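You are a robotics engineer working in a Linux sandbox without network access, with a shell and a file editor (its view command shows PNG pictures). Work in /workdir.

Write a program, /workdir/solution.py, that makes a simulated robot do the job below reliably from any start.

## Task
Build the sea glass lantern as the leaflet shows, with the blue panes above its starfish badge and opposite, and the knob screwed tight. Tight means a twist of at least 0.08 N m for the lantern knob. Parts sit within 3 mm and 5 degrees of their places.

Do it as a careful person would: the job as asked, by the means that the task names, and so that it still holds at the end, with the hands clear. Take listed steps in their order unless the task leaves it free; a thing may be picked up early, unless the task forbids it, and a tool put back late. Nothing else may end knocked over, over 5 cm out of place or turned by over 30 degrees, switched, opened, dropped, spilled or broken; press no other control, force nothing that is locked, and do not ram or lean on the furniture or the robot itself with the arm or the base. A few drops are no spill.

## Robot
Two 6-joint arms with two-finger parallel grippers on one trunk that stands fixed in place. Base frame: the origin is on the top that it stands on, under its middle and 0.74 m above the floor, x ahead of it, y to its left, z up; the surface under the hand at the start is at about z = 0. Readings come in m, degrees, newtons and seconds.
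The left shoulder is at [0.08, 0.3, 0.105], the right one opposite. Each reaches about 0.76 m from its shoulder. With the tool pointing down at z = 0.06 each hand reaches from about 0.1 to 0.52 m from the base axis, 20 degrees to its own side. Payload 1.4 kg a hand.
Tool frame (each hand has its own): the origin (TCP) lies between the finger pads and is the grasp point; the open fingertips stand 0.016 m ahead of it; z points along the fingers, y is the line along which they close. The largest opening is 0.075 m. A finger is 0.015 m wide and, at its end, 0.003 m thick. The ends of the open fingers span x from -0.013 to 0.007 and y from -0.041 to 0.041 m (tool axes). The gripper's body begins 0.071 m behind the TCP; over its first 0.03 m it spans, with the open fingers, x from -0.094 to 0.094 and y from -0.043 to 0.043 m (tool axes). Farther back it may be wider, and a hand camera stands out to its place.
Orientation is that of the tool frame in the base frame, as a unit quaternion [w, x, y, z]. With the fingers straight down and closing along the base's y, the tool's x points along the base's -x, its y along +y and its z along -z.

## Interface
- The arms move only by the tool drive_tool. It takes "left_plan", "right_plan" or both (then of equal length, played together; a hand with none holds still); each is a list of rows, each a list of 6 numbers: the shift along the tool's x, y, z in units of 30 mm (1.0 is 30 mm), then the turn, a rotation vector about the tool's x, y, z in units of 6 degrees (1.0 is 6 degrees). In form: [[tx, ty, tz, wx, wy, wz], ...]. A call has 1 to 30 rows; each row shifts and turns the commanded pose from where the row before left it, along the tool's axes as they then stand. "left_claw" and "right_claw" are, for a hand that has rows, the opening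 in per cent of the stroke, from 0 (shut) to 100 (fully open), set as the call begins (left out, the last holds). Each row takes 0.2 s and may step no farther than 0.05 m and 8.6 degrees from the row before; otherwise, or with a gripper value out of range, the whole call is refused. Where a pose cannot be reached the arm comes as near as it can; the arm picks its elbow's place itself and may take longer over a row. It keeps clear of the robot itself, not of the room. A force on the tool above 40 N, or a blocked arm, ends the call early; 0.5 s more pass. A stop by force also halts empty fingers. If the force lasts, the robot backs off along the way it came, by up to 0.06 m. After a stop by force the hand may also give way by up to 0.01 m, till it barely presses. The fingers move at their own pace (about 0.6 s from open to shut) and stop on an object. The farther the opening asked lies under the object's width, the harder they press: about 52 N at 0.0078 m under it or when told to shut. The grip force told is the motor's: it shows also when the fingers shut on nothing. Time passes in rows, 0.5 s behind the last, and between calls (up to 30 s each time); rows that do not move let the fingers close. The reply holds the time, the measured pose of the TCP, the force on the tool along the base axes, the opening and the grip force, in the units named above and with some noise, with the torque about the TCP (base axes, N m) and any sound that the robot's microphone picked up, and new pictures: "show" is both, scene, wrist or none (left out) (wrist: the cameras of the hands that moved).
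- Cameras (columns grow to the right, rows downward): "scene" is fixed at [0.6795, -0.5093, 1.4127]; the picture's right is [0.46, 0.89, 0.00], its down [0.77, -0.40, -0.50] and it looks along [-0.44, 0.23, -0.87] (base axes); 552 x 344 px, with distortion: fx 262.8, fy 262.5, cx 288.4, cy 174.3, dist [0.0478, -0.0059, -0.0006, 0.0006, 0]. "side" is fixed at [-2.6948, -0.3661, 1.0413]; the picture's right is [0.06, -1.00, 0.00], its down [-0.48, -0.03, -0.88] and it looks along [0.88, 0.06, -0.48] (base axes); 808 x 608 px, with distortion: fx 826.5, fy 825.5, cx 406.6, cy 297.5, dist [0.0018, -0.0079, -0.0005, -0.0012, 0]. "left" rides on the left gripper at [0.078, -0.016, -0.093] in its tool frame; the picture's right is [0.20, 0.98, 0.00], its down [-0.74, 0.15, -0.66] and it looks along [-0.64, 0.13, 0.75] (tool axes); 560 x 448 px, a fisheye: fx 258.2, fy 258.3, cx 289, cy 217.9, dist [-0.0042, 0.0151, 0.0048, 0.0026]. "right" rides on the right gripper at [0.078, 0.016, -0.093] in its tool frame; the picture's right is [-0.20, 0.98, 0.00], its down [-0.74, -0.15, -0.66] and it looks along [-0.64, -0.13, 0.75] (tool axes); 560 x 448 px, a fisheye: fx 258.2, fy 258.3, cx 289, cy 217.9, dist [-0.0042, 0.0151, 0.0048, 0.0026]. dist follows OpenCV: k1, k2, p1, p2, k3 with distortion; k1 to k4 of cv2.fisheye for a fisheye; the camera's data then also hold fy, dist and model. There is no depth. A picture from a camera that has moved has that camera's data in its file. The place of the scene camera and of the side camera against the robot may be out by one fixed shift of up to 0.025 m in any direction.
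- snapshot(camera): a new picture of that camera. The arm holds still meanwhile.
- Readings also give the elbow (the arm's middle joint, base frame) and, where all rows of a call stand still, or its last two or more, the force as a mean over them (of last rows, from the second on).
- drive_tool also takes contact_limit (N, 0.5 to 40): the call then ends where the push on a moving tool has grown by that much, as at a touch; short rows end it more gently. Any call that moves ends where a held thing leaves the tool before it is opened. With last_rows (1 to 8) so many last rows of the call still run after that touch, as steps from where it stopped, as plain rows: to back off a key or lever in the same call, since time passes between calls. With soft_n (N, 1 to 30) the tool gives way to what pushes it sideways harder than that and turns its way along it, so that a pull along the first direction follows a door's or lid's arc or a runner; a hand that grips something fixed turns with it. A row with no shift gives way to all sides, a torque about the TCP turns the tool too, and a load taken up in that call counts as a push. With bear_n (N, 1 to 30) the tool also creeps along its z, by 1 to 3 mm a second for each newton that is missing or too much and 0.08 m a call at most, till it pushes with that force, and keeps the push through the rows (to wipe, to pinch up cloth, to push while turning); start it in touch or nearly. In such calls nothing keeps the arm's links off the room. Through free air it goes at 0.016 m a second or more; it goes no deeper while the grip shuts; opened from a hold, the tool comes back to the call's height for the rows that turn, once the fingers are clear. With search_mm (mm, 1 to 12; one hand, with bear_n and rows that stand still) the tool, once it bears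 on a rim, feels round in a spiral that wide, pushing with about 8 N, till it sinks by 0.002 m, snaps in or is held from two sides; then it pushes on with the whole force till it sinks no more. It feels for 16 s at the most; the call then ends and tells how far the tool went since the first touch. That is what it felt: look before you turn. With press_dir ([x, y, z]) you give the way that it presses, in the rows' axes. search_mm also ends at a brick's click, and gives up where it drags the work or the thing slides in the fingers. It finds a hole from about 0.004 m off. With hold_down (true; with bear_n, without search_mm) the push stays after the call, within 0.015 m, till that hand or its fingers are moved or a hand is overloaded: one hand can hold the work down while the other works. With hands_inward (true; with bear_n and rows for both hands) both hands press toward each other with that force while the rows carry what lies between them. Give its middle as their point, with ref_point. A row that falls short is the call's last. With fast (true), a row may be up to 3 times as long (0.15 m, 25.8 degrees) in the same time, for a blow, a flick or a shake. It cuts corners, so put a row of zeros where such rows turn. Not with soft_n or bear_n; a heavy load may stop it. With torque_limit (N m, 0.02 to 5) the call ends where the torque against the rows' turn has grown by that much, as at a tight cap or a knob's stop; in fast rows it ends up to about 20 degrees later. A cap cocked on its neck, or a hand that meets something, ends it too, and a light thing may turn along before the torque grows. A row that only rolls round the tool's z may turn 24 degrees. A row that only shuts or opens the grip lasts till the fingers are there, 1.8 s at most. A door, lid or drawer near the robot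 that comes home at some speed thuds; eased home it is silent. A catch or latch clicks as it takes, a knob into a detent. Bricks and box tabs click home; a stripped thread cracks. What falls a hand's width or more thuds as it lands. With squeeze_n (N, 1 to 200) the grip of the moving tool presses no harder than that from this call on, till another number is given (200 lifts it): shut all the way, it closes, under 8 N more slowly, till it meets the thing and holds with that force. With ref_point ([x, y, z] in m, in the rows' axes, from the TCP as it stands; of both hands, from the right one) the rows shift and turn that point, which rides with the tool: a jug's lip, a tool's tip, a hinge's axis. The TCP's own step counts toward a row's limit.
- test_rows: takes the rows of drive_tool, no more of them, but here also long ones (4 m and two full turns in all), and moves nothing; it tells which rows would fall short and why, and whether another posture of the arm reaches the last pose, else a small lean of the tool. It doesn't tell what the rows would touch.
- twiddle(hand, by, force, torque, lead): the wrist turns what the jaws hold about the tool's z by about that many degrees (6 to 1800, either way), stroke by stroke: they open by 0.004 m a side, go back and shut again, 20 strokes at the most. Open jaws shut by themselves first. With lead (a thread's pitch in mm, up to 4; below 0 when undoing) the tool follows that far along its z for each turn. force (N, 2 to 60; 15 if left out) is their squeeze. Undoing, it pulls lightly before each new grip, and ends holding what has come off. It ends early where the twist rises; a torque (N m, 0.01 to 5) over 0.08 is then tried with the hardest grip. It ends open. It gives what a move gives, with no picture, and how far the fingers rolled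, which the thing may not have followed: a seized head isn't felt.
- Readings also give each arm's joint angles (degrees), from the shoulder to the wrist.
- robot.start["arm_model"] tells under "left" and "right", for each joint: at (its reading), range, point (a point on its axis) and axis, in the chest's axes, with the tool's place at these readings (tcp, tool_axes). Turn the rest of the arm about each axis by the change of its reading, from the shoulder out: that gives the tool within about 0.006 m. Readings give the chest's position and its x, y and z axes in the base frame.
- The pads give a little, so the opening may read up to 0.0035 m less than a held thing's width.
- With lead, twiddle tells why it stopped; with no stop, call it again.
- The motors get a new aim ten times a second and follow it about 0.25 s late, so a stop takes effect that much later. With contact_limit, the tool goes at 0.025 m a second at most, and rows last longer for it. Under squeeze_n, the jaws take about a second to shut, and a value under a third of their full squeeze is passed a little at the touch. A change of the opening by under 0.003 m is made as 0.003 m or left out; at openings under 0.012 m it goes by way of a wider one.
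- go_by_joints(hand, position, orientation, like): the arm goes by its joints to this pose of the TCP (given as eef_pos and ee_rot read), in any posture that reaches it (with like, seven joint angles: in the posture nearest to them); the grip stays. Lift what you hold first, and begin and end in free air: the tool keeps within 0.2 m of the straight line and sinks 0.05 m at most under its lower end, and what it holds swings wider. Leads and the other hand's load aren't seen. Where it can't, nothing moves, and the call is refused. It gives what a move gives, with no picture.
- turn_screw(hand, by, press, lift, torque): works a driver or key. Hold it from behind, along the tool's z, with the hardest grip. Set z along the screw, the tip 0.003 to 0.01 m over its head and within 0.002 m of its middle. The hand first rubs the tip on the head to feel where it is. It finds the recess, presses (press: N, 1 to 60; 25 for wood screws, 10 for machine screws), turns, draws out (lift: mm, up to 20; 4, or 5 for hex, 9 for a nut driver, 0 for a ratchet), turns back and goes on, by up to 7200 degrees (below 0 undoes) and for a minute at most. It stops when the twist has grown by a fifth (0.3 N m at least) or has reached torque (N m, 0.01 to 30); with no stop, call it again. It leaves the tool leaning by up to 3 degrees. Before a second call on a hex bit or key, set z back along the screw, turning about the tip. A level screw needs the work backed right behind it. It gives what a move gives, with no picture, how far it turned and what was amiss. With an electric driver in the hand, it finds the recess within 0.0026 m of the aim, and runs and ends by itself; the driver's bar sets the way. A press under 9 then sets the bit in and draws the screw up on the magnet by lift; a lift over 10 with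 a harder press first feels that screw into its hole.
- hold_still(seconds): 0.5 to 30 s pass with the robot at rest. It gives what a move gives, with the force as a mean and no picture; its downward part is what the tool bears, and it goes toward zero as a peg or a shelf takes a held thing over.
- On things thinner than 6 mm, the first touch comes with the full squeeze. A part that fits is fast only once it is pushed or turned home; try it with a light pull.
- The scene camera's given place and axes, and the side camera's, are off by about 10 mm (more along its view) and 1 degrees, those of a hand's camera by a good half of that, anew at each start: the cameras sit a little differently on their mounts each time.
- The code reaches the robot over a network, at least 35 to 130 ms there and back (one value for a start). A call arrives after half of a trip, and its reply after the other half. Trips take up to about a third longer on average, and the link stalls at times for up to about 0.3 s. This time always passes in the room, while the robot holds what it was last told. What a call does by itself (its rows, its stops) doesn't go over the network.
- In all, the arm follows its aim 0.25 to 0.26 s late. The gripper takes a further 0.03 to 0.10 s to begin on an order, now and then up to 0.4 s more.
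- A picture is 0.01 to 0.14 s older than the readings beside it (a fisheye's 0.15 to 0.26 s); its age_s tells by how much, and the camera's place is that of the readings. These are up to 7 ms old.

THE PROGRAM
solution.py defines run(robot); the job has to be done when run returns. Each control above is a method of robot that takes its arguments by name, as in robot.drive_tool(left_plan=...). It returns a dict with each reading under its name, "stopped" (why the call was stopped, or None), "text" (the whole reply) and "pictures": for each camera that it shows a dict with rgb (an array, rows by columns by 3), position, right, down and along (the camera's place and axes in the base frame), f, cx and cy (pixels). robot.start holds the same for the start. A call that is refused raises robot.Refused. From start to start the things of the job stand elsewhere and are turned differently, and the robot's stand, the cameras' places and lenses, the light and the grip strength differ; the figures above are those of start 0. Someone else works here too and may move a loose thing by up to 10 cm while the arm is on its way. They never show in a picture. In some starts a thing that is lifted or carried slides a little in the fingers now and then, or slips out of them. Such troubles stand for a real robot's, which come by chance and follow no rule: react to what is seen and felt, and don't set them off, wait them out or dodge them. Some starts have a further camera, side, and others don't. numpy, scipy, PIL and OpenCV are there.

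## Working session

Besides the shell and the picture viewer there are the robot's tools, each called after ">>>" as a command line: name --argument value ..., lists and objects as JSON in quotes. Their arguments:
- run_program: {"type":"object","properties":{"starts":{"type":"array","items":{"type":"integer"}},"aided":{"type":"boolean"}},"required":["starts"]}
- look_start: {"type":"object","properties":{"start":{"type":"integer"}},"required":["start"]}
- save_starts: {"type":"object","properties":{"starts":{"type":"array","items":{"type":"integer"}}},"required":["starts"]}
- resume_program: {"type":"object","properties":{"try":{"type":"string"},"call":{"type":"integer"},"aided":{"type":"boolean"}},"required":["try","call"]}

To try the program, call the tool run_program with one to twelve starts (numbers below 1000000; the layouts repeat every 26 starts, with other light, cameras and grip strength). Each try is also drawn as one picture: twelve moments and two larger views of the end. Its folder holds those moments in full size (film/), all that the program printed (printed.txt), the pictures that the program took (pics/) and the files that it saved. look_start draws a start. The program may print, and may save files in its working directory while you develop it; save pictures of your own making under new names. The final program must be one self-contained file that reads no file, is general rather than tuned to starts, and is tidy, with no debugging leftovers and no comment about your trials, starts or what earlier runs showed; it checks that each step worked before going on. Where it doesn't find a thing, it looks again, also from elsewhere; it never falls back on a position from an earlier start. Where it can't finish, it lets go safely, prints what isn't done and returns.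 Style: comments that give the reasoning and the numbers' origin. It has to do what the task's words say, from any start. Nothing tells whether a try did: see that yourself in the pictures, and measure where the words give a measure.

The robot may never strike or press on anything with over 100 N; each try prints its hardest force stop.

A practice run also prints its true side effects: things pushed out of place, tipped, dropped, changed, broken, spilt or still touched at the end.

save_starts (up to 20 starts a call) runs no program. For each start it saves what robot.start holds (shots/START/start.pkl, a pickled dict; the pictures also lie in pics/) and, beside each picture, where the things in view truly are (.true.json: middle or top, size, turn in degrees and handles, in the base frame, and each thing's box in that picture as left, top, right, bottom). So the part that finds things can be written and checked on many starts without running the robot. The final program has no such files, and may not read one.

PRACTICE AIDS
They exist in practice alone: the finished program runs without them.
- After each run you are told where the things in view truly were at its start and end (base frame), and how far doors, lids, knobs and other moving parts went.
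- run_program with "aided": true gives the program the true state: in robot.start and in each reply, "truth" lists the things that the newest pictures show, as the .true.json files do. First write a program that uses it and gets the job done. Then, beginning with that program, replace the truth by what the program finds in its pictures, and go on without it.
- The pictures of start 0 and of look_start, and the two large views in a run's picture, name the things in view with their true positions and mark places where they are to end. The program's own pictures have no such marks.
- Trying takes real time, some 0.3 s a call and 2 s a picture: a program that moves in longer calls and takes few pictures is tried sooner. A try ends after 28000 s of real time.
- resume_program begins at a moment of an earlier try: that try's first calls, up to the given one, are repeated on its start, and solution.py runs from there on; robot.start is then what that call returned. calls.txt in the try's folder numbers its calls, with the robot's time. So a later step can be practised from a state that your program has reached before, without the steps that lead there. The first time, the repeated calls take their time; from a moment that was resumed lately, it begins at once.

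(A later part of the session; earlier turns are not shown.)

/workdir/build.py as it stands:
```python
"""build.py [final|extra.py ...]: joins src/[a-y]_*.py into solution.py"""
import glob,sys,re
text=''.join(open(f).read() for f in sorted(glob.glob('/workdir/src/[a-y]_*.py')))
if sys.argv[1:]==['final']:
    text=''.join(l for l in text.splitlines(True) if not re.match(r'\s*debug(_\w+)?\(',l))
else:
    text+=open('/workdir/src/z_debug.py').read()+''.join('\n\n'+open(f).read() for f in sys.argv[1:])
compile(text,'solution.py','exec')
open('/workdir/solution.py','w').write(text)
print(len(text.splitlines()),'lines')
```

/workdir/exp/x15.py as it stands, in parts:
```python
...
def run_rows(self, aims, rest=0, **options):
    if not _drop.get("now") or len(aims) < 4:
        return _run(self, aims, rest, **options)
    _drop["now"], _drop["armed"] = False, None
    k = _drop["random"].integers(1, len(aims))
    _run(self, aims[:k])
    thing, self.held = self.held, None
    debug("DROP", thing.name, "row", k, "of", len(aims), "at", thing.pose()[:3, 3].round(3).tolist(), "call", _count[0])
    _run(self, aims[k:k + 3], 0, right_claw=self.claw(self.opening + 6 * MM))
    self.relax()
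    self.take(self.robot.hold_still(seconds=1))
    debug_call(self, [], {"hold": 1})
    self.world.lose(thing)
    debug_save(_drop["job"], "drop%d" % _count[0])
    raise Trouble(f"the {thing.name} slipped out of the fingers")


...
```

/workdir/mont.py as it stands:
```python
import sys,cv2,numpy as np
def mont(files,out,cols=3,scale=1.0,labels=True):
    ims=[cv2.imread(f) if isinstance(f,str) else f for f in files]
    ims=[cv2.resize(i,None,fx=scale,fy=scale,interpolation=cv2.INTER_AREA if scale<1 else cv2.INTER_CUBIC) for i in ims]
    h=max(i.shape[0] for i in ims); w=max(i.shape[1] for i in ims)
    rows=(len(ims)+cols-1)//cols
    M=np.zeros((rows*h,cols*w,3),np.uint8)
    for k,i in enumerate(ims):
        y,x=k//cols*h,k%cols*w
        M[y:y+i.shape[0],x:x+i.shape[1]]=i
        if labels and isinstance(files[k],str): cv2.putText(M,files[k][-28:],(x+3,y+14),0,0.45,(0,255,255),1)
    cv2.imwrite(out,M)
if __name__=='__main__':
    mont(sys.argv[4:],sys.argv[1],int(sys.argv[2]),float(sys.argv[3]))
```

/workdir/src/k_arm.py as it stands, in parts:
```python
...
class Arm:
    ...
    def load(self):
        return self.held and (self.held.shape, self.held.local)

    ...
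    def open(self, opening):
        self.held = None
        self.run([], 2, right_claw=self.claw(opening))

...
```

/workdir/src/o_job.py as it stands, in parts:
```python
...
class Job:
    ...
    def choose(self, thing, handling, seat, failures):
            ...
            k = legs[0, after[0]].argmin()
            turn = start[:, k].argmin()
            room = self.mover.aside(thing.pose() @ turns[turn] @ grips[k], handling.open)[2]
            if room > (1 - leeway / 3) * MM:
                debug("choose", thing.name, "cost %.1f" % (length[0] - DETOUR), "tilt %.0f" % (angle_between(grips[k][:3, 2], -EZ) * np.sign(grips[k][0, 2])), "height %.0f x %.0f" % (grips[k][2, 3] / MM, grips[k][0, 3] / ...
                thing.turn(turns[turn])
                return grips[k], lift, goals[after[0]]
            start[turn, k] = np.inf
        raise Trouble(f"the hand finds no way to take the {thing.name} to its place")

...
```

```bash
cd /workdir; python build.py; for s in 185 186 192 193 196 198 200 201 202 203 204 207; do echo "== $s"; grep "DROP\|RESULT FAILED\|take out\|TROUBLE\|RESULT ok.*True" runs/031_start$s/log.txt | sed 's/ row .* at / at /; s/ grip .*//; s/TROUBLE the //; s/TROUBLE //; s/ slipped out of the fingers/ slip/; s/hand finds no way to take the /noway /; s/ to its place//' | cut -c1-90 | uniq -c | sed 's/^ *1 //; s/^ *//' | tr '\n' ';' | cut -c1-1500; echo; done
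```

```text
2693 lines
== 185
DROP candle holder at [0.352, -0.138, 0.066] call 25;candle holder slip;candle holder is not where it was;RESULT ok candle holder True;candle does not go in;candle cannot be put in as it is held;DROP post at [0.657, -0.304, 0.042] call 186;post slip;noway post;take out post cost 19.5;noway post;take out post cost 8.1;2 no place to lay the post down;it does not sit in its place;post does not go in;RESULT FAILED post True post: the post does not go in ;

== 186
no free way;DROP candle holder at [0.274, -0.136, 0.154] call 27;RESULT ok candle holder True;DROP post at [0.667, -0.392, 0.164] call 90;post slip;noway post;take out post cost 26.9;noway post;RESULT ok post True;DROP post at [0.405, -0.166, 0.167] call 194;post slip;noway post;take out post cost 10.5;noway post;RESULT ok post True;DROP post at [0.507, -0.366, 0.121] call 294;post slip;noway post;take out post cost 8.9;noway post;RESULT ok post True;green pane is not where it was;DROP top frame at [0.311, -0.033, 0.098] call 537;top frame slip;RESULT ok top frame True;DROP knob at [0.358, -0.487, 0.255] call 595;knob slip;RESULT ok knob True;

== 192
DROP candle holder at [0.265, -0.047, 0.076] call 28;candle holder slip;RESULT ok candle holder True;DROP post at [0.594, -0.249, 0.082] call 93;post slip;6 post is not to be seen;RESULT FAILED post True post: the post is not to be seen ;DROP post at [0.389, -0.109, 0.109] call 316;post slip;RESULT ok post True;DROP post at [0.605, -0.406, 0.036] call 377;post slip;noway post;take out post cost 16.6;noway post;RESULT ok post True;DROP top frame at [0.325, -0.007, 0.079] call 470;top frame slip;RESULT ok top frame True;knob is not where it was;DROP knob at [0.358, -0.374, 0.062] call 544;knob slip;RESULT ok knob True;

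== 193
DROP candle holder at [0.226, -0.074, 0.071] call 26;candle holder slip;RESULT ok candle holder True;DROP post at [0.648, -0.325, 0.055] call 89;post slip;6 post is not to be seen;RESULT FAILED post True post: the post is not to be seen ;DROP post at [0.646, -0.368, 0.123] call 306;post slip;6 post is not to be seen;RESULT FAILED post True post: the post is not to be seen ;DROP post at [0.465, -0.329, 0.059] call 525;post slip;post cannot be put in as it is held;no place to lay the post down;post cannot be put in as it is held;no place to lay the post down;post cannot be put in as it is held;no place to lay the post down;RESULT FAILED post True post: no place to lay the post down ;

== 196
DROP candle holder at [0.267, -0.008, 0.104] call 27;candle holder slip;RESULT ok candle holder True;DROP post at [0.656, -0.353, 0.044] call 132;post slip;6 noway post;RESULT FAILED post True post: the noway post ;DROP post at [0.396, -0.246, 0.07] call 207;post slip;RESULT ok post True;DROP post at [0.569, -0.434, 0.05] call 250;post slip;RESULT ok post True;DROP top frame at [0.306, -0.033, 0.1] call 311;top frame slip;RESULT ok top frame True;knob slip;6 noway knob;RESULT FAILED knob True knob: the noway knob ;

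== 198
DROP candle holder at [0.384, -0.156, 0.063] call 25;candle holder slip;RESULT ok candle holder True;DROP post at [0.688, -0.317, 0.044] call 107;post slip;RESULT ok post True;DROP post at [0.416, -0.099, 0.109] call 156;post slip;6 noway post;RESULT FAILED post True post: the noway post ;DROP post at [0.361, -0.298, 0.123] call 258;post slip;RESULT ok post True;DROP top frame at [0.4, -0.133, 0.234] call 299;top frame slip;RESULT ok top frame True;DROP knob at [0.399, -0.207, 0.224] call 361;knob slip;RESULT ok knob True;

== 200
DROP candle holder at [0.378, -0.151, 0.068] call 26;candle holder slip;RESULT ok candle holder True;DROP post at [0.422, -0.077, 0.13] call 131;post slip;RESULT ok post True;DROP post at [0.562, -0.359, 0.05] call 194;post slip;noway post;take out post cost 8.0;noway post;RESULT ok post True;DROP post at [0.506, -0.373, 0.099] call 293;post slip;3 post is not to be seen;take out post cost 8.5;no place to lay the post down;post cannot be put in as it is held;no place to lay the post down;RESULT FAILED post True post: no place to lay the post down ;

== 201
DROP candle holder at [0.376, -0.154, 0.064] call 25;candle holder slip;RESULT ok candle holder True;DROP post at [0.668, -0.293, 0.043] call 106;post slip;6 noway post;RESULT FAILED post True post: the noway post ;DROP post at [0.46, -0.331, 0.149] call 227;post slip;RESULT ok post True;DROP post at [0.33, -0.257, 0.099] call 267;post slip;RESULT ok post True;DROP top frame at [0.293, -0.12, 0.278] call 307;top frame slip;RESULT ok top frame True;DROP knob at [0.386, -0.416, 0.048] call 364;knob slip;RESULT ok knob True;

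== 202
DROP candle holder at [0.341, -0.127, 0.085] call 25;candle holder slip;RESULT ok candle holder True;DROP post at [0.709, -0.347, 0.038] call 145;post slip;6 noway post;RESULT FAILED post True post: the noway post ;DROP post at [0.562, -0.215, 0.1] call 216;post slip;6 post is not to be seen;RESULT FAILED post True post: the post is not to be seen ;post is not where it was;DROP post at [0.345, -0.306, 0.124] call 481;post slip;noway post;take out post cost 7.1;noway post;RESULT ok post True;DROP top frame at [0.36, -0.02, 0.127] call 585;top frame slip;it does not sit in its place;4 base is not to be seen;top frame is not to be seen;RESULT FAILED top frame True top frame: the top frame is not to be seen ;

== 203
DROP candle holder at [0.364, -0.128, 0.068] call 25;candle holder slip;RESULT ok candle holder True;DROP post at [0.628, -0.261, 0.079] call 88;post slip;noway post;take out post cost 27.0;no room for the fingers at the post;4 noway post;RESULT FAILED post True post: the noway post ;DROP post at [0.469, -0.139, 0.109] call 178;post slip;RESULT ok post True;DROP post at [0.455, -0.338, 0.125] call 263;post slip;RESULT ok post True;top frame slip;RESULT ok top frame True;roof is not where it was;DROP knob at [0.436, -0.191, 0.237] call 379;knob slip;2 noway knob;knob is not to be seen;fingers did not close on the knob;noway knob;take out knob cost 8.0;fingers did not close on the knob;RESULT FAILED knob True knob: the fingers did not close on the knob ;

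== 204
DROP candle holder at [0.275, -0.138, 0.053] call 25;candle holder slip;RESULT ok candle holder True;DROP post at [0.515, -0.271, 0.072] call 88;post slip;RESULT ok post True;DROP post at [0.479, -0.198, 0.185] call 149;post slip;noway post;take out post cost 11.2;fingers did not close on the post;RESULT ok post True;DROP post at [0.317, -0.274, 0.079] call 300;post slip;RESULT ok post True;DROP top frame at [0.305, -0.055, 0.14] call 514;top frame slip;RESULT ok top frame True;DROP knob at [0.462, -0.402, 0.05] call 577;knob slip;no free way;RESULT ok knob True;

== 207
DROP candle holder at [0.224, -0.039, 0.07] call 25;candle holder slip;RESULT ok candle holder True;candle is not where it was;candle does not go in;5 candle is not where it was;RESULT FAILED candle False candle: the candle is not where it was ;
```

```bash
cd /workdir
awk '/===== candle$/{f=1} f' runs/031_start207/log.txt | grep -v "seed\|tint\|sync=1" | sed 's/ leafl [^ ]*//; s/ pane [^ ]*//g; s/ board [^ ]*//g; s/ post [0-9][^ ]*//g' | cut -c1-170 | head -150
```

```text
===== candle
  #62 t162 rows 11  F [1. 1. 1.] w 68.1/0 dq [-0.2  0.1 -0.6  1.   0.4  0.2] 
   L25  base 0.82 frame 1.00(1.1) candl 0.95 holde 0.80
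  #64 t170 rows 30  F [-0.  0.  1.] w 68.1/0 dq [-0.3  0.1  0.1 -0.5  0.3 -0.8] 
   L26  base 0.84 roof 0.86 frame 1.00 candl 0.95(1.2) knob 0.75 holde 0.79
refind candle moved 17.7 tilt 86 at [0.208, -0.158, 0.019]
choose candle cost 20.0 tilt 60 height 37 x -5 goal 1 [ 0.01  0.01  1.    0.4  -0.16  0.03]
  #66 t178 rows 19 right_c=85.3 F [-2. -3. -0.] w 64.1/0 dq [-0.  -0.1  0.  -0.3 -0.3  0.4] 
   L27  base 0.80 roof 0.84 candl 0.89(1.3) knob 0.95 holde 0.82
  #67 t180 rows 5  F [ 3.  2. -1.] w 64.1/0 dq [ 0.  -0.1  0.4  0.2 -0.3  0.3] 
   L28  base 0.78 roof 0.89 frame 1.00 candl 0.74 knob 0.93 holde 0.75
TROUBLE the candle is not where it was
  #68 t181 rows 2 right_c=85.5 F [-0.  0. -1.] w 64.1/0 dq [ 0.  -0.1  0.3  0.3 -0.3  0.3] 
  #69 t183 rows 7  F [ 1.  0. -2.] w 64.1/0 dq [ 0.   0.4  0.2 -0.6 -0.3  0. ] 
  #71 t187 rows 12  F [-0. -0. -1.] w 64.1/0 dq [ 0.2 -0.6  1.4 -0.1 -0.3 -0.4] 
   L29  base 0.92 roof 0.82 frame 0.98 knob 0.96 holde 0.81
  #73 t191 rows 12  F [3. 0. 2.] w 64.1/0 dq [ 0.2  0.3 -0.4  0.7  0.6  0.5] 
   L30  base 0.88 roof 0.88 frame 0.98 candl 0.82 knob 0.99 holde 0.86
  #75 t197 rows 21  F [2. 0. 1.] w 64.1/0 dq [ 0.4  0.4 -0.5 -0.2 -0.4  0. ] 
   L31  base 0.86 roof 0.86 frame 1.00(1.7) candl 0.82 holde 0.85
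  #77 t205 rows 29  F [ 0. -0.  1.] w 64.1/0 dq [ 0.2 -0.2  0.2 -0.5 -0.3  0.7] 
   L32  base 0.82 frame 1.00 candl 0.88(1.4) holde 0.77
refind candle moved 0.6 tilt 90 at [0.208, -0.158, 0.02]
choose candle cost 21.6 tilt 60 height 37 x -5 goal 1 [ 0.01  0.01  1.    0.4  -0.16  0.03]
  #79 t212 rows 16 right_c=85.3 F [-2. -2.  0.] w 64.1/0 dq [ 0.1 -0.3  0.2 -0.8 -0.7 -0.3] 
   L33  base 0.81 roof 0.86 candl 0.74 knob 0.95 holde 0.81
  #80 t214 rows 5  F [-0. -0.  2.] w 64.1/0 dq [ 0.  -0.2 -0.1  0.3 -0.6 -0.1] 
   L34  base 0.80 roof 0.90 frame 1.00 candl 0.76(5.5) knob 0.96 holde 0.72
  #81 t216 rows 7  F [-1.  0.  2.] w 64.1/0 dq [-0.2  0.  -0.5  0.8 -0.2 -0.3] 
grip miss [-1.46  0.36 -1.53]
  #82 t217 rows 3  F [-1. -2. -0.] w 64.1/0 dq [ 0.  -0.3 -0.  -0.1 -0.   0.1] 
  #83 t220 rows 6 right_c=0 squeeze=20 F [-0. -0.  0.] w 36.8/18 dq [-0.1  0.   0.  -0.1 -0.1  0.1] 
  #84 t222 rows 6  F [ 0.  0. -2.] w 36.8/18 dq [-0.1  0.2  0.2 -0.7 -0.   0.1] 
   L35  base 0.78 roof 0.83 frame 1.00 candl 0.78 knob 0.96 holde 0.79
in hand [-1.07  0.22  2.47  0.41 -1.24 -0.13] opening 0.0368
  #86 t228 rows 19  F [-1. -0.  1.] w 36.8/18 dq [-0.3  0.5 -0.4  0.6  0.2  0. ] 
   L36  base 0.87 roof 0.88(1.7) frame 1.00(1.8) candl 0.70 knob 0.93 holde 0.89
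ST arrive [-3.4 -1.4 39. ] [-2.9  0.  -1.9] sd [0.5 0.2 0.2]
TRIAL [0. 0.]
  #87 t231 rows 7  F [-0.  1.  2.] w 36.8/19 dq [ 0.1 -0.1  0.1  0.4  0.4  0.4] 
   L37  base 0.83 roof 0.93 frame 1.00 candl 0.81(7.8) knob 0.90 holde 0.88
ST hover [-4.8  7.  23.1] [ 5.6  4.8 -0.9] sd [0.6 0.3 0.4]
  #88 t233 rows 8  F [-3. -1. -1.] w 36.8/18 dq [-0.1  0.2 -0.1  0.1 -0.1  0.1] 
ST nudge 21 [-0.4 -1.  20.5] [ 6.5  5.  -0.5] sd [0.7 0.4 0.8]
  #89 t235 rows 4  F [ 2.  0. -1.] w 36.8/18 dq [-0.1  0.5 -0.3  0.1  0.   0.2] 
ST nudge 21 [ 0.5 -0.4 21.1] [ 6.4  4.9 -0.4] sd [0.7 0.4 0.8]
  #90 t236 rows 6  F [-2. -1.  2.] w 36.8/18 dq [ 0.1  0.1 -0.  -0.5  0.   0. ] 
ST nudge 17 [ 0.7 -0.3 17.7] [ 6.6  5.1 -0.3] sd [0.7 0.5 0.8]
  #91 t238 rows 6  F [-2. -1.  4.] w 36.8/18 dq [ 0.1 -0.1 -0.  -1.1 -0.2  0.1] 
ST nudge 13 [ 1.4 -3.6 17.4] [ 6.2  4.9 -0.2] sd [0.7 0.5 0.9]
TRIAL [0. 0.]
  #92 t242 rows 13  F [3. 1. 0.] w 36.8/19 dq [ 0.3  0.3 -0.1  1.   0.7 -0.6] 
   L38  base 0.83 roof 0.90 frame 0.87 candl 0.77(1.3) knob 0.80 holde 0.96
ST hover [ 0.2  0.5 23.7] [-1.2 -0.1  0.1] sd [0.5 0.2 0.2]
  #93 t244 rows 5  F [-3.  0. -1.] w 36.8/18 dq [-0.1 -0.2  0.1  0.  -0.   0.1] 
ST nudge 21 [-2.  -0.4 21.6] [-0.8 -0.  -0.3] sd [0.5 0.3 0.3]
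  #94 t245 rows 5  F [-3. -1. -1.] w 36.8/18 dq [ 0.  -0.1  0.1  0.1  0.1  0.1] 
ST nudge 21 [ 0.6  0.6 20.1] [-0.6  0.   0.1] sd [0.5 0.4 0.4]
  #95 t247 rows 5  F [-3. -0. -1.] w 36.8/19 dq [ 0.1 -0.   0.2  0.1 -0.   0.1] 
ST nudge 17 [-0.3  0.3 16.2] [ 0.1  0.2 -0. ] sd [0.5 0.4 0.5]
  #96 t248 rows 5  F [-5. -1.  1.] w 36.8/18 dq [ 0.1  0.1 -0.1 -0.5 -0.1  0. ] 
ST nudge 13 [ 1.1 -2.8 16.2] [-0.1  0.2  0.1] sd [0.6 0.4 0.6]
TRIAL [1.75 0.  ]
  #97 t250 rows 6  F [ 2. -0. -1.] w 36.8/19 dq [ 0.2  0.4 -0.1 -0.7 -0.3 -0.6] 
   L39  base 0.81 roof 0.92 frame 0.94(1.4) candl 0.82 knob 0.83 holde 0.89
ST hover [ 0.4 -1.6 26.1] [-1.5 -0.3  0.4] sd [0.4 0.2 0.2]
  #98 t252 rows 6  F [ 0. -0.  1.] w 36.8/19 dq [ 0.1 -0.2 -0.1  0.   0.  -0. ] 
ST nudge 21 [ 1.2 -0.4 23.1] [-1.1 -0.1  0.6] sd [0.4 0.3 0.3]
  #99 t254 rows 5  F [-2. -0.  1.] w 36.8/19 dq [-0.1  0.1 -0.1  0.1 -0.1  0.1] 
ST nudge 21 [ 0.7 -0.2 19.4] [-0.5  0.1  0.6] sd [0.4 0.3 0.4]
  #100 t256 rows 4  F [ 1. -0. -2.] w 36.8/18 dq [-0.1  0.5 -0.2  0.  -0.   0.1] 
ST nudge 21 [ 1.7 -0.1 20.3] [-0.7  0.   0.8] sd [0.4 0.3 0.4]
  #101 t257 rows 5  F [-3. -1. -1.] w 36.8/19 dq [-0.   0.1 -0.2  0.1  0.1  0.1] 
ST nudge 17 [ 2.2 -0.4 18.6] [-0.3  0.1  0.8] sd [0.5 0.3 0.5]
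  #102 t259 rows 6  F [-3. -1.  2.] w 36.8/19 dq [ 0.   0.1 -0.2 -1.1 -0.   0.1] 
ST nudge 13 [ 2.6 -3.2 16.7] [-0.5  0.1  0.8] sd [0.5 0.4 0.6]
TRIAL [-1.75  0.  ]
  #103 t261 rows 7  F [ 2.  1. -1.] w 36.8/18 dq [-0.1 -0.  -0.1  0.1 -0.3 -0.5] 
   L40  base 0.87 roof 0.84(1.3) frame 0.92 candl 0.88 knob 0.86 holde 0.87
ST hover [-2.2  0.9 25.2] [-0.9 -0.2  0.3] sd [0.4 0.2 0.1]
  #104 t263 rows 6  F [-3. -1. -0.] w 36.8/18 dq [ 0.  -0.3  0.3  0.   0.   0.1] 
ST nudge 21 [-1.5  1.5 19.5] [0.  0.  0.4] sd [0.4 0.3 0.3]
  #105 t265 rows 5  F [-3. -0. -1.] w 36.8/18 dq [-0.1 -0.2  0.1  0.1 -0.1  0. ] 
ST nudge 21 [-2.  -0.7 21.2] [-0.1 -0.   0.3] sd [0.4 0.3 0.4]
  #106 t266 rows 4  F [-0.  0. -2.] w 36.8/19 dq [-0.1  0.1 -0.2  0.1 -0.   0.1] 
ST nudge 21 [-1.6 -0.8 21.8] [-0.2 -0.   0.4] sd [0.4 0.3 0.5]
  #107 t268 rows 4  F [ 2.  0. -1.] w 36.8/18 dq [-0.1  0.1 -0.2  0.   0.   0.1] 
ST nudge 21 [-1.3 -0.3 21.9] [-0.2 -0.   0.4] sd [0.4 0.3 0.5]
  #108 t270 rows 6  F [-2.  0.  2.] w 36.8/19 dq [-0.  -0.1 -0.1 -0.4 -0.1  0. ] 
ST nudge 17 [-1.6 -0.7 17.7] [0.3 0.1 0.4] sd [0.5 0.4 0.6]
  #109 t272 rows 6  F [-2. -0.  4.] w 36.8/19 dq [ 0.2 -0.4 -0.1 -0.3 -0.1  0.1] 
ST nudge 13 [ 0.1 -0.5 15.8] [0.5 0.1 0.7] sd [0.5 0.4 0.6]
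  #110 t274 rows 8  F [-4. -1.  9.] w 36.8/19 dq [-0.2 -0.3 -0.6 -2.8 -1.8 -0. ] 
   L41  base 0.88 roof 0.86(1.2) frame 0.95(2.7) candl 0.86 knob 0.85 holde 0.81
ST down -1 [  4.8 -11.1  17.6] [-4.1 -1.6  1.3] sd [0.4 0.3 0.2]
TRIAL [0.   1.75]
  #111 t277 rows 10  F [ 0. -1. -4.] w 36.8/18 dq [ 0.  -0.1  0.1  0.  -0.2 -0.4] 
   L42  base 0.79 roof 0.87(1.1) frame 0.89(2.1) candl 0.84(1.5) knob 0.80 holde 0.91
ST hover [-3.2  2.4 24.6] [-0.8 -0.1 -0.7] sd [0.6 0.2 0.2]
  #112 t279 rows 6  F [-3. -1. -1.] w 36.8/18 dq [ 0.  -0.1 -0.   0.1 -0.   0.1] 
ST nudge 21 [ 0.1  1.5 20. ] [ 0.   0.2 -0.2] sd [0.6 0.3 0.5]
  #113 t280 rows 5  F [-2. -1.  1.] w 36.8/18 dq [ 0.  -0.2  0.  -0.2 -0.   0.1] 
ST nudge 17 [ 0.2  1.1 18.7] [ 0.2  0.2 -0.2] sd [0.6 0.3 0.5]
  #114 t282 rows 6  F [-3. -1.  2.] w 36.8/18 dq [ 0.1 -0.4 -0.2 -0.4  0.1  0. ] 
ST nudge 13 [ 1.  -0.6 16.9] [ 0.3  0.3 -0.2] sd [0.6 0.4 0.6]
TRIAL [ 0.   -1.75]
  #115 t284 rows 7  F [ 2.  0. -2.] w 36.8/18 dq [ 0.3  0.5 -0.2  0.2  0.7  0.2] 
   L43  base 0.84 roof 0.89 frame 0.93 candl 0.86 knob 0.83 holde 0.93
ST hover [ 0.6 -1.4 24.6] [-0.8 -0.2 -0.3] sd [0.4 0.2 0.2]
  #116 t286 rows 5  F [-3. -0. -1.] w 36.8/18 dq [ 0.1  0.3 -0.2  0.1 -0.   0.1] 
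ST nudge 21 [-1.3 -2.6 21. ] [-0.2 -0.  -0.6] sd [0.5 0.3 0.4]
  #117 t288 rows 4  F [ 1.  1. -3.] w 36.8/18 dq [-0.1  0.4 -0.4  0.   0.1  0.1] 
ST nudge 21 [-0.7 -2.6 22.4] [-0.4 -0.1 -0.5] sd [0.5 0.3 0.4]
  #118 t289 rows 4  F [2. 0. 1.] w 36.8/18 dq [-0.2 -0.   0.1  0.  -0.   0.1] 
ST nudge 21 [-0.9  0.2 19.1] [-0.   0.  -0.5] sd [0.5 0.3 0.5]
  #119 t291 rows 5  F [-3. -1. -1.] w 36.8/18 dq [-0.1 -0.   0.1  0.1  0.   0.1] 
ST nudge 21 [ 0.5 -1.8 21.3] [-0.3 -0.1 -0.4] sd [0.5 0.4 0.5]
  #120 t293 rows 6  F [-3. -1. -0.] w 36.8/19 dq [ 0.1 -0.1  0.1  0.   0.   0.1] 
ST nudge 17 [ 0.8 -1.8 17.6] [ 0.4  0.1 -0.3] sd [0.5 0.4 0.6]
  #121 t295 rows 6  F [-3. -0.  2.] w 36.8/19 dq [-0.1 -0.4 -0.  -0.4 -0.3  0.1] 
ST nudge 13 [ 0.1 -3.8 17.3] [ 0.3 -0.  -0.4] sd [0.6 0.4 0.7]
TRIAL [1.75 1.75]
  #122 t297 rows 7  F [ 3.  1. -0.] w 36.8/18 dq [-0.3  0.4 -0.2 -0.2 -0.7  0.1] 
   L44  base 0.87 roof 0.88 frame 0.93 candl 0.85 knob 0.83 holde 0.94
ST hover [-0.6  1.8 24.5] [-0.8 -0.3 -0.1] sd [0.4 0.2 0.1]
  #123 t299 rows 6  F [-2. -1. -1.] w 36.8/19 dq [-0.2 -0.   0.1  0.1  0.   0.1] 
ST nudge 21 [ 2.5  3.  20.6] [-0.2 -0.1  0.4] sd [0.4 0.3 0.3]
  #124 t300 rows 4  F [-3. -1. -1.] w 36.8/18 dq [-0.2 -0.1  0.2  0.1 -0.1  0.1] 
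ST nudge 21 [ 1.   2.1 20.3] [-0.1 -0.2  0.1] sd [0.4 0.3 0.4]
  #125 t302 rows 4  F [-2. -1. -2.] w 36.8/18 dq [-0.1  0.   0.2  0.   0.1  0.1] 
ST nudge 21 [ 3.   1.9 21. ] [-0.2 -0.2  0.4] sd [0.4 0.4 0.4]
  #126 t303 rows 4  F [ 1.  1. -3.] w 36.8/19 dq [-0.3  0.1 -0.   0.1 -0.1  0.1] 
ST nudge 21 [ 0.5  0.7 22.6] [-0.4 -0.2  0.1] sd [0.4 0.4 0.5]
  #127 t305 rows 6  F [-3. -1.  2.] w 36.8/18 dq [-0.   0.   0.  -0.7  0.   0.2] 
ST nudge 17 [ 4.5  0.5 18.8] [-0.  -0.2  0.6] sd [0.5 0.5 0.6]
  #128 t307 rows 7  F [-2.  0.  3.] w 36.8/18 dq [-0.  -0.1 -0.4 -0.5 -0.4  0. ] 
ST nudge 13 [ 3.2 -1.7 18.8] [-0.3 -0.3  0.6] sd [0.5 0.5 0.6]
TRIAL [-1.75 -1.75]
  #129 t309 rows 7  F [ 0.  1. -2.] w 36.8/18 dq [-0.   0.6 -0.2 -0.3  0.1  0.3] 
   L45  base 0.81 roof 0.93 frame 0.90 candl 0.81 knob 0.82 holde 0.87
ST hover [-2.7 -2.6 24.4] [-1.1  0.1 -0.3] sd [0.3 0.2 0.1]
  #130 t311 rows 5  F [-2. -0. -0.] w 36.8/18 dq [-0.1 -0.  -0.2  0.  -0.   0.1] 
ST nudge 21 [-1.5 -1.9 23. ] [-0.8  0.1 -0.1] sd [0.4 0.2 0.2]
  #131 t313 rows 5  F [-1. -1.  1.] w 36.8/18 dq [ 0.1  0.1 -0.2  0.   0.1  0.1] 
ST nudge 21 [-1.1 -1.4 20.2] [-0.4  0.3 -0.1] sd [0.4 0.3 0.3]
  #132 t314 rows 5  F [-4. -1.  1.] w 36.8/18 dq [-0.1  0.  -0.3 -0.  -0.2  0.1] 
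ST nudge 17 [-2.5 -3.1 18.7] [-0.1  0.3 -0.3] sd [0.4 0.3 0.4]
  #133 t316 rows 6  F [-3. -1.  5.] w 36.8/19 dq [-0.1 -0.3 -0.3 -1.2  0.   0.1] 
ST nudge 13 [-0.4 -4.7 18.3] [-0.6  0.1 -0. ] sd [0.5 0.4 0.5]
  #134 t318 rows 7  F [ 3.  0. -1.] w 36.8/19 dq [-0.1  0.4 -0.2 -0.3 -0.  -0.4] 
```

```bash
cd /workdir && python mont.py /tmp/m.jpg 3 0.55 runs/031_start207/L0{28,34,35,36,38,41}.jpg; awk '/===== candle$/{f=1} f' runs/031_start207/log.txt | grep -v "seed\|tint\|sync=1\|nudge\|^  #" | sed 's/ leafl [^ ]*//; s/ pane [^ ]*//g; s/ board [^ ]*//g; s/ post [0-9][^ ]*//g' | cut -c1-150 | sed -n '40,140p'
```

```text
   L43  base 0.84 roof 0.89 frame 0.93 candl 0.86 knob 0.83 holde 0.93
ST hover [ 0.6 -1.4 24.6] [-0.8 -0.2 -0.3] sd [0.4 0.2 0.2]
TRIAL [1.75 1.75]
   L44  base 0.87 roof 0.88 frame 0.93 candl 0.85 knob 0.83 holde 0.94
ST hover [-0.6  1.8 24.5] [-0.8 -0.3 -0.1] sd [0.4 0.2 0.1]
TRIAL [-1.75 -1.75]
   L45  base 0.81 roof 0.93 frame 0.90 candl 0.81 knob 0.82 holde 0.87
ST hover [-2.7 -2.6 24.4] [-1.1  0.1 -0.3] sd [0.3 0.2 0.1]
TROUBLE the candle does not go in
   L46  base 0.94 roof 0.94 frame 1.00(1.1) candl 0.93(2.2) knob 0.94 holde 0.73
   L47  base 0.84 roof 0.87 frame 1.00 candl 0.91 knob 0.98 holde 0.73
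   L48  base 0.91(1.7) roof 0.93(3.0) candl 0.95 knob 0.95
ST arrive [-0.3 -1.  20.7] [-1.9 -3.9  0. ] sd [0.5 2.4 1.9]
TRIAL [0. 0.]
   L49  base 0.89 candl 0.92 knob 0.93
ST hover [-1.4 -0.   7.1] [-0.7 -0.9 -0.5] sd [0.4 2.4 1.9]
   L50  base 0.87 candl 0.85 knob 0.92
ST down -1 [-0.5 -0.3  0.1] [ 0.  -0.1 -0.2] sd [0.4 2.4 1.9]
   L51  base 0.80 candl 0.95(1.5) knob 0.96
ST left [-0.6 -0.9  0.3] [ 0.4  0.1 -0.3] sd [0.9 2.4 2. ]
   L52  base 0.83(1.6) roof 0.83 frame 0.96(2.4) candl 1.00 knob 0.97 holde 0.75
   L53  candl 0.88
refind candle moved 2.6 tilt 90 at [0.335, -0.371, 0.022]
choose candle cost 37.4 tilt 75 height 25 x -10 goal 27 [-0.5  -0.87  0.    0.42 -0.37  0.02]
   L54  base 0.84(2.4) roof 0.98 candl 0.83(1.6) knob 0.98
   L55  base 0.88 candl 0.81 knob 0.98
grip miss [1.   0.53 1.05]
   L56  base 0.90 candl 0.81(4.0) knob 0.95
in hand [1.68 0.53 1.33 1.14 0.4  0.47] opening 0.0368
   L57  base 0.69(2.0) candl 0.86 knob 0.94
ST arrive [-0.3 -0.3 20.6] [-1.5 -2.8  0.1] sd [0.5 1.9 2.8]
TRIAL [0. 0.]
   L58  base 0.65 candl 0.87
ST hover [-0.1  0.4  7.6] [-0.4 -0.9 -0.1] sd [0.4 1.9 2.8]
   L59  base 0.72 candl 0.83
ST down -1 [-0.2  0.  -0.4] [ 0.1 -0.  -0.1] sd [0.4 1.9 2.8]
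   L60  base 0.69 candl 0.95(1.2)
ST left [-0.  -1.   0.2] [ 0.  -0.1  0.2] sd [0.7 1.9 2.8]
   L61  roof 0.95(2.1) candl 0.84
   L62  base 0.79 roof 0.89 frame 1.00 candl 0.70 knob 0.97 holde 0.77
refind candle moved 17.7 tilt 89 at [0.417, -0.385, 0.02]
choose candle cost 36.0 tilt 90 height 22 x -10 goal 27 [-0.5  -0.87  0.    0.42 -0.37  0.02]
   L63  base 0.64 roof 0.75 frame 0.91(2.3) candl 0.74 knob 0.96
   L64  base 0.61 roof 0.91 frame 0.89 candl 0.86(1.9) knob 0.97 holde 0.63
grip miss [ 0.18  0.55 -1.15]
   L65  base 0.77 frame 0.84(1.3) candl 0.86 knob 0.98 holde 0.68
in hand [-1.27 -0.21  1.23 -0.2  -0.03 -1.65] opening 0.0368
   L66  base 0.85(1.7) candl 0.82(2.3)
ST arrive [-0.2 -2.4 19. ] [-2.2 -1.6  0.1] sd [0.5 1.8 2.5]
TRIAL [0. 0.]
   L67  base 0.85 candl 0.76
ST hover [-0.6  0.6  6. ] [-0.3 -0.3  0. ] sd [0.5 1.8 2.5]
   L68  base 0.86 candl 0.74
ST down -1 [ 0.7 -0.1 -1.1] [-0.3 -0.  -0.1] sd [0.5 1.8 2.5]
   L69  base 0.85 candl 0.87(8.8)
ST left [ 7.2 -4.3  0.6] [ 2.  -1.1  1.6] sd [0.8 1.8 2.5]
   L70  roof 0.94(1.1) candl 0.95(1.0)
   L71  base 0.81 roof 0.90 frame 1.00 candl 0.76(2.2) knob 0.95 holde 0.83
refind candle moved 18.4 tilt 91 at [0.425, -0.388, 0.023]
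choose candle cost 36.8 tilt -105 height 23 x 10 goal 11 [-0.87  0.5   0.    0.36 -0.38  0.02]
   L72  base 0.73(1.5) candl 0.90(2.3) knob 0.93
   L73  base 0.74 candl 0.89 knob 0.95
grip miss [-1.2   0.23  0.5 ]
   L74  base 0.81 candl 0.65(1.4) knob 0.97
in hand [ 0.43  0.4  -0.51  0.4  -0.04 -3.16] opening 0.0368
   L75  base 0.87(2.1) roof 0.90 candl 0.68 knob 0.97
ST arrive [ 0.3  0.9 18.4] [-1.6 -3.3 -0.3] sd [0.5 2.1 1.8]
TRIAL [0. 0.]
   L76  base 0.85(2.0) roof 0.77(1.1) candl 0.69 knob 1.00
ST hover [0.5 1.1 6.6] [-0.2 -1.3  0.4] sd [0.5 2.1 1.8]
   L77  base 0.83 roof 0.74 candl 0.69 knob 0.97
ST down -1 [ 0.7  0.2 -0.9] [-0.  -0.2 -0. ] sd [0.4 2.1 1.8]
   L78  base 0.82 roof 0.87 candl 0.87(7.0) knob 0.97
ST left [-2.6 -4.9  1.8] [-0.7 -1.  -0.7] sd [0.8 2.1 1.8]
   L79  candl 0.84(2.0)
   L80  base 0.80 roof 0.79 frame 0.94 candl 0.97 knob 0.95 holde 0.76
refind candle moved 3.8 tilt 91 at [0.332, -0.377, 0.023]
choose candle cost 9.4 tilt -50 height 43 x 5 goal 1 [ 0.01  0.01  1.    0.4  -0.16  0.03]
   L81  base 0.79 roof 0.90 candl 0.42 knob 0.97
TROUBLE the candle is not where it was
   L82  base 0.95 roof 0.82 frame 1.00 candl 0.74 knob 0.94 holde 0.78
   L83  base 0.86 roof 0.87 frame 0.97 knob 0.99 holde 0.83
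   L84  candl 0.86
   L85  base 0.80 roof 0.78 frame 0.93 candl 1.00(1.3) knob 0.95 holde 0.76
refind candle moved 1.8 tilt 90 at [0.332, -0.376, 0.021]
choose candle cost 9.7 tilt -50 height 43 x 5 goal 1 [ 0.01  0.01  1.    0.4  -0.16  0.03]
   L86  base 0.79 roof 0.90 candl 0.41 knob 0.94
TROUBLE the candle is not where it was
   L87  base 0.93 roof 0.85 frame 1.00 candl 0.68 knob 0.96 holde 0.81
   L88  base 0.82 roof 0.90 frame 0.99 knob 0.98 holde 0.84
   L89  candl 0.85
   L90  base 0.84 roof 0.77 frame 0.93 candl 0.97 knob 0.94 holde 0.79
refind candle moved 0.2 tilt 90 at [0.333, -0.376, 0.02]
choose candle cost 6.9 tilt -50 height 43 x 5 goal 1 [ 0.01  0.01  1.    0.4  -0.16  0.03]
   L91  base 0.78 roof 0.91 candl 0.39 knob 0.95
TROUBLE the candle is not where it was
   L92  base 0.93 roof 0.83 frame 0.97 candl 0.58 knob 0.92 holde 0.77
   L93  base 0.85 roof 0.90 frame 0.96 knob 0.99 holde 0.86
   L94  candl 0.83
   L95  base 0.83(1.1) roof 0.79 frame 0.95 candl 1.00 knob 0.94 holde 0.74
refind candle moved 2.8 tilt 91 at [0.333, -0.376, 0.023]
```

View /tmp/m.jpg

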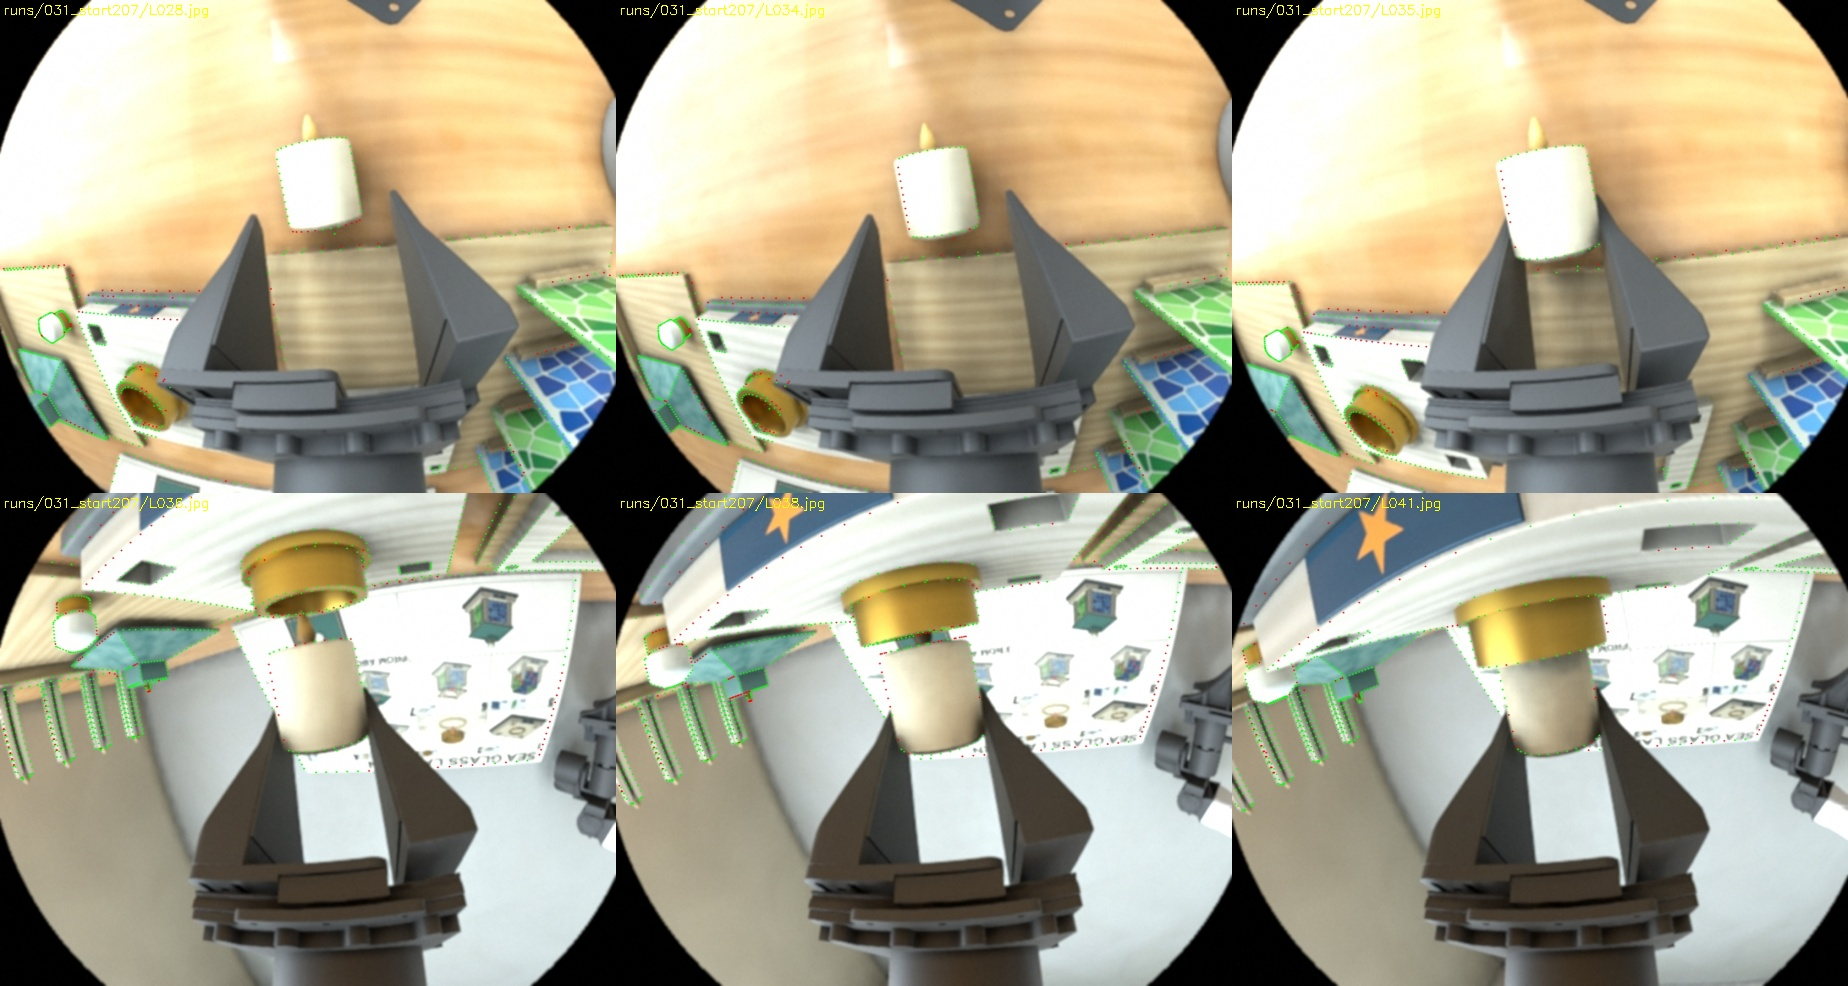

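```bash
cd /workdir && cat src/g_fit.py | sed -n 1,112p; python - <<'E'
import pickle
d=pickle.load(open('/workdir/runs/031_start207/L028.pkl','rb'))
t=d['truth'];t=t['things'] if isinstance(t,dict) else t
print([x for x in t if 'candle' in x['name']][:2]);print(dict(d['things'])['candle'])
E
grep -h "refind candle moved\|refind post moved" runs/02[4589]_start*/log.txt | awk '{print $2,$4,$6}' | awk '$3>45' | tr '\n' ';'
```

```text
# ----------------------------------------------------------------------------------------------
# Fitting a shape's edges to a picture.
# ----------------------------------------------------------------------------------------------

class Outline:
    """The edge points of a shape that a picture shows, with the shape at pose T in the camera's
    axes and `others` (shape, pose) standing in the way."""

    def __init__(self, picture, shape, T, others):
        eye = inv(T)[:3, 3]
        points, tangents, dark, line = shape.edges(eye)
        X = apply(T, points)
        keep = np.flatnonzero(picture.at(picture.valid, picture.project(X)))
        keep = keep[shape.shows(eye, points[keep], line[keep])]
        for other, place in others:
            if len(keep):
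                back = inv(place)
                keep = keep[~other.hides(back[:3, 3], apply(back, X[keep]), 0.4 * MM)]
        pixels = picture.project(X[keep])
        # Pixels per metre along each of the shape's axes.
        slope = np.stack([picture.project(X[keep] + 1e-6 * T[:3, k]) - pixels
                          for k in range(3)], 2) / 1e-6
        along = (slope @ tangents[keep, :, None])[..., 0]
        scale = picture.focal[0] / np.linalg.norm(X[keep], axis=1)
        sideways = np.linalg.norm(along, axis=1) > 0.3 * scale      # not seen end on
        keep, slope, along = keep[sideways], slope[sideways], unit(along[sideways])
        self.points, self.tangents, self.line = points[keep], tangents[keep], line[keep]
        self.pixels, self.normals = pixels[sideways], np.c_[-along[:, 1], along[:, 0]]
        across = (self.normals[:, None] @ slope)[:, 0]
        self.dark = np.sign((across * dark[keep]).sum(1))
        self.slope = np.c_[across, np.cross(self.points, across)]     # pixels per twist
        # The points of one edge share their errors, so a long edge counts as a few points.
        self.weight = (3 / np.maximum(np.bincount(self.line)[self.line], 3)) ** 0.7
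        # Two edges side by side blur into one, which lies at neither's place.
        apart = self.pixels[:, None] - self.pixels
        self.crowded = ((self.line[:, None] != self.line)
                        & (np.abs(self.normals @ self.normals.T) > 0.95)
                        & (np.abs(apart @ self.normals[..., None])[..., 0] < 3)
                        & (np.abs(apart @ along[..., None])[..., 0] < 7)).any(1)
        self.blur = np.hypot(np.where(self.crowded, 1.1, 0.5), 0.2 * MM * scale[sideways])


def align(A, peaks, strength, weight, blur, starts, rounds):
    """Finds the step u, a priori normal with unit spread, that brings the edge points (moved by
    A @ u pixels) onto peaks. All starts are drawn toward their nearest peaks, each round with
    less added blur and fewer starts left."""
    u = starts
    for extra, count in rounds:
        width = np.hypot(blur, extra).astype(np.float32)
        miss = (peaks - (u @ A.T).astype(np.float32)[..., None]) / width[:, None]
        like = strength * np.exp(-0.5 * np.minimum(miss * miss, 50))
        score = np.log(1 + like.max(2) / 0.1) @ weight - 0.5 * (u * u).sum(1)
        best = np.argsort(-score)[:count]
        like = like[best]
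        total = like.sum(2) + 1e-12
        aim = (like * peaks).sum(2) / total
        w = weight * total / (total + 0.1) * np.minimum(total * 3, 1) / width ** 2
        info = (A.T * w[:, None]) @ A
        pull = (w * aim) @ A
        u = np.linalg.solve(info + np.eye(6), pull[..., None])[..., 0]
    return u[0], score[best[0]], w[0], aim[0], total[0]


class Fit:
    """The pose near `expected` (covariance cov) at which the shape's edges match the picture.
    match: the share of edge points found; score: the evidence for this pose."""

    def __init__(self, picture, shape, expected, cov, others):
        values, vectors = np.linalg.eigh(cov)
        root = vectors * np.sqrt(np.maximum(values, 0))
        random = np.random.default_rng(0)
        self.shape, self.pose = shape, expected
        self.match = self.score = self.seen = 0.0
        u, share, last = np.zeros(6), 1.0, False
        while True:
            outline = Outline(picture, shape, self.pose, others)
            if len(outline.pixels) < 6:
                return
            A = outline.slope @ root
            doubt = share * np.percentile(np.linalg.norm(A, axis=1), 80)        # pixels
            peaks, strength = picture.peaks(outline.pixels, outline.normals, outline.dark,
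                                            int(np.clip(3 * doubt + 2, 4, 30)))
            starts = u + share * 1.3 * random.normal(size=(int(min(100 * doubt, 700)) + 1, 6))
            starts[0] = u
            rounds = [(doubt / 2, 40), (doubt / 3, 30), (doubt / 5, 15), (doubt / 8, 8),
                      (doubt / 16, 3), (doubt / 16, 1)]
            u, score, w, aim, found = align(A, peaks + (A @ u).astype(np.float32)[:, None], strength,
                                            outline.weight, outline.blur, starts, rounds)
            self.pose = expected @ from_twist(root @ u)
            if last:
                break
            last = doubt < 4
            share *= 0 if last else 0.3
        self.outline, self.step, self.score = outline, root @ u, score
        self.misses = np.where(found > 0.02, aim - A @ u, np.nan)
        self.seen = outline.weight.sum()
        self.match = np.minimum(found * 3, 1) @ outline.weight / self.seen
        self.info = (outline.slope.T * w) @ outline.slope
        self.pull = (w * aim) @ outline.slope

    def lever(self):
        """By how many pixels a degree of turn about z shifts the edges, all taken together."""
        return np.sqrt(self.outline.slope[:, 5] ** 2 @ self.outline.weight) * DEG

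    def teach(self, belief, gain):
        """Passes the fit on, allowing for faults of the shape, the lens and the linear model."""
        floor = spread(0.12 * self.shape.rough + 0.03 * np.linalg.norm(self.step[:3]) / MM,
                       0.08 * self.shape.rough + 0.03 * np.linalg.norm(self.step[3:]) / DEG)
        soften = np.linalg.inv(np.eye(6) + self.info @ floor)
        belief.learn(gain, soften @ self.info, soften @ self.pull)
[{'name': 'brass candle holder', 'centre': [0.398, -0.175, 0.043], 'size': [0.05, 0.05, 0.022], 'yaw': -123.0, 'tilt': 0, 'foot_top_z': [0.032, 0.054]}, {'name': 'battery candle', 'centre': [0.193, -0.178, 0.019], 'size': [0.038, 0.038, 0.058], 'yaw': 139.0, 'tilt': 90, 'foot_top_z': [-0.008, 0.046]}]
[[ 1.12718836e-02 -7.70897284e-01  6.36859735e-01  1.89198828e-01]
 [ 1.36615620e-02  6.36959478e-01  7.70776222e-01 -1.81018285e-01]
 [-9.99843141e-01  1.23989376e-05  1.77113941e-02  1.96610125e-02]
 [ 0.00000000e+00  0.00000000e+00  0.00000000e+00  1.00000000e+00]]
candle 0.5 91;candle 1.4 90;candle 1.9 90;candle 78.1 89;candle 4.2 92;candle 1.1 89;candle 1.0 89;candle 2.3 91;candle 1.3 90;candle 4.2 92;candle 1.6 87;candle 2.1 91;candle 1.8 89;candle 2.5 92;candle 2.2 89;candle 1.2 90;candle 1.6 89;candle 2.3 91;candle 1.4 89;candle 3.6 89;
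```

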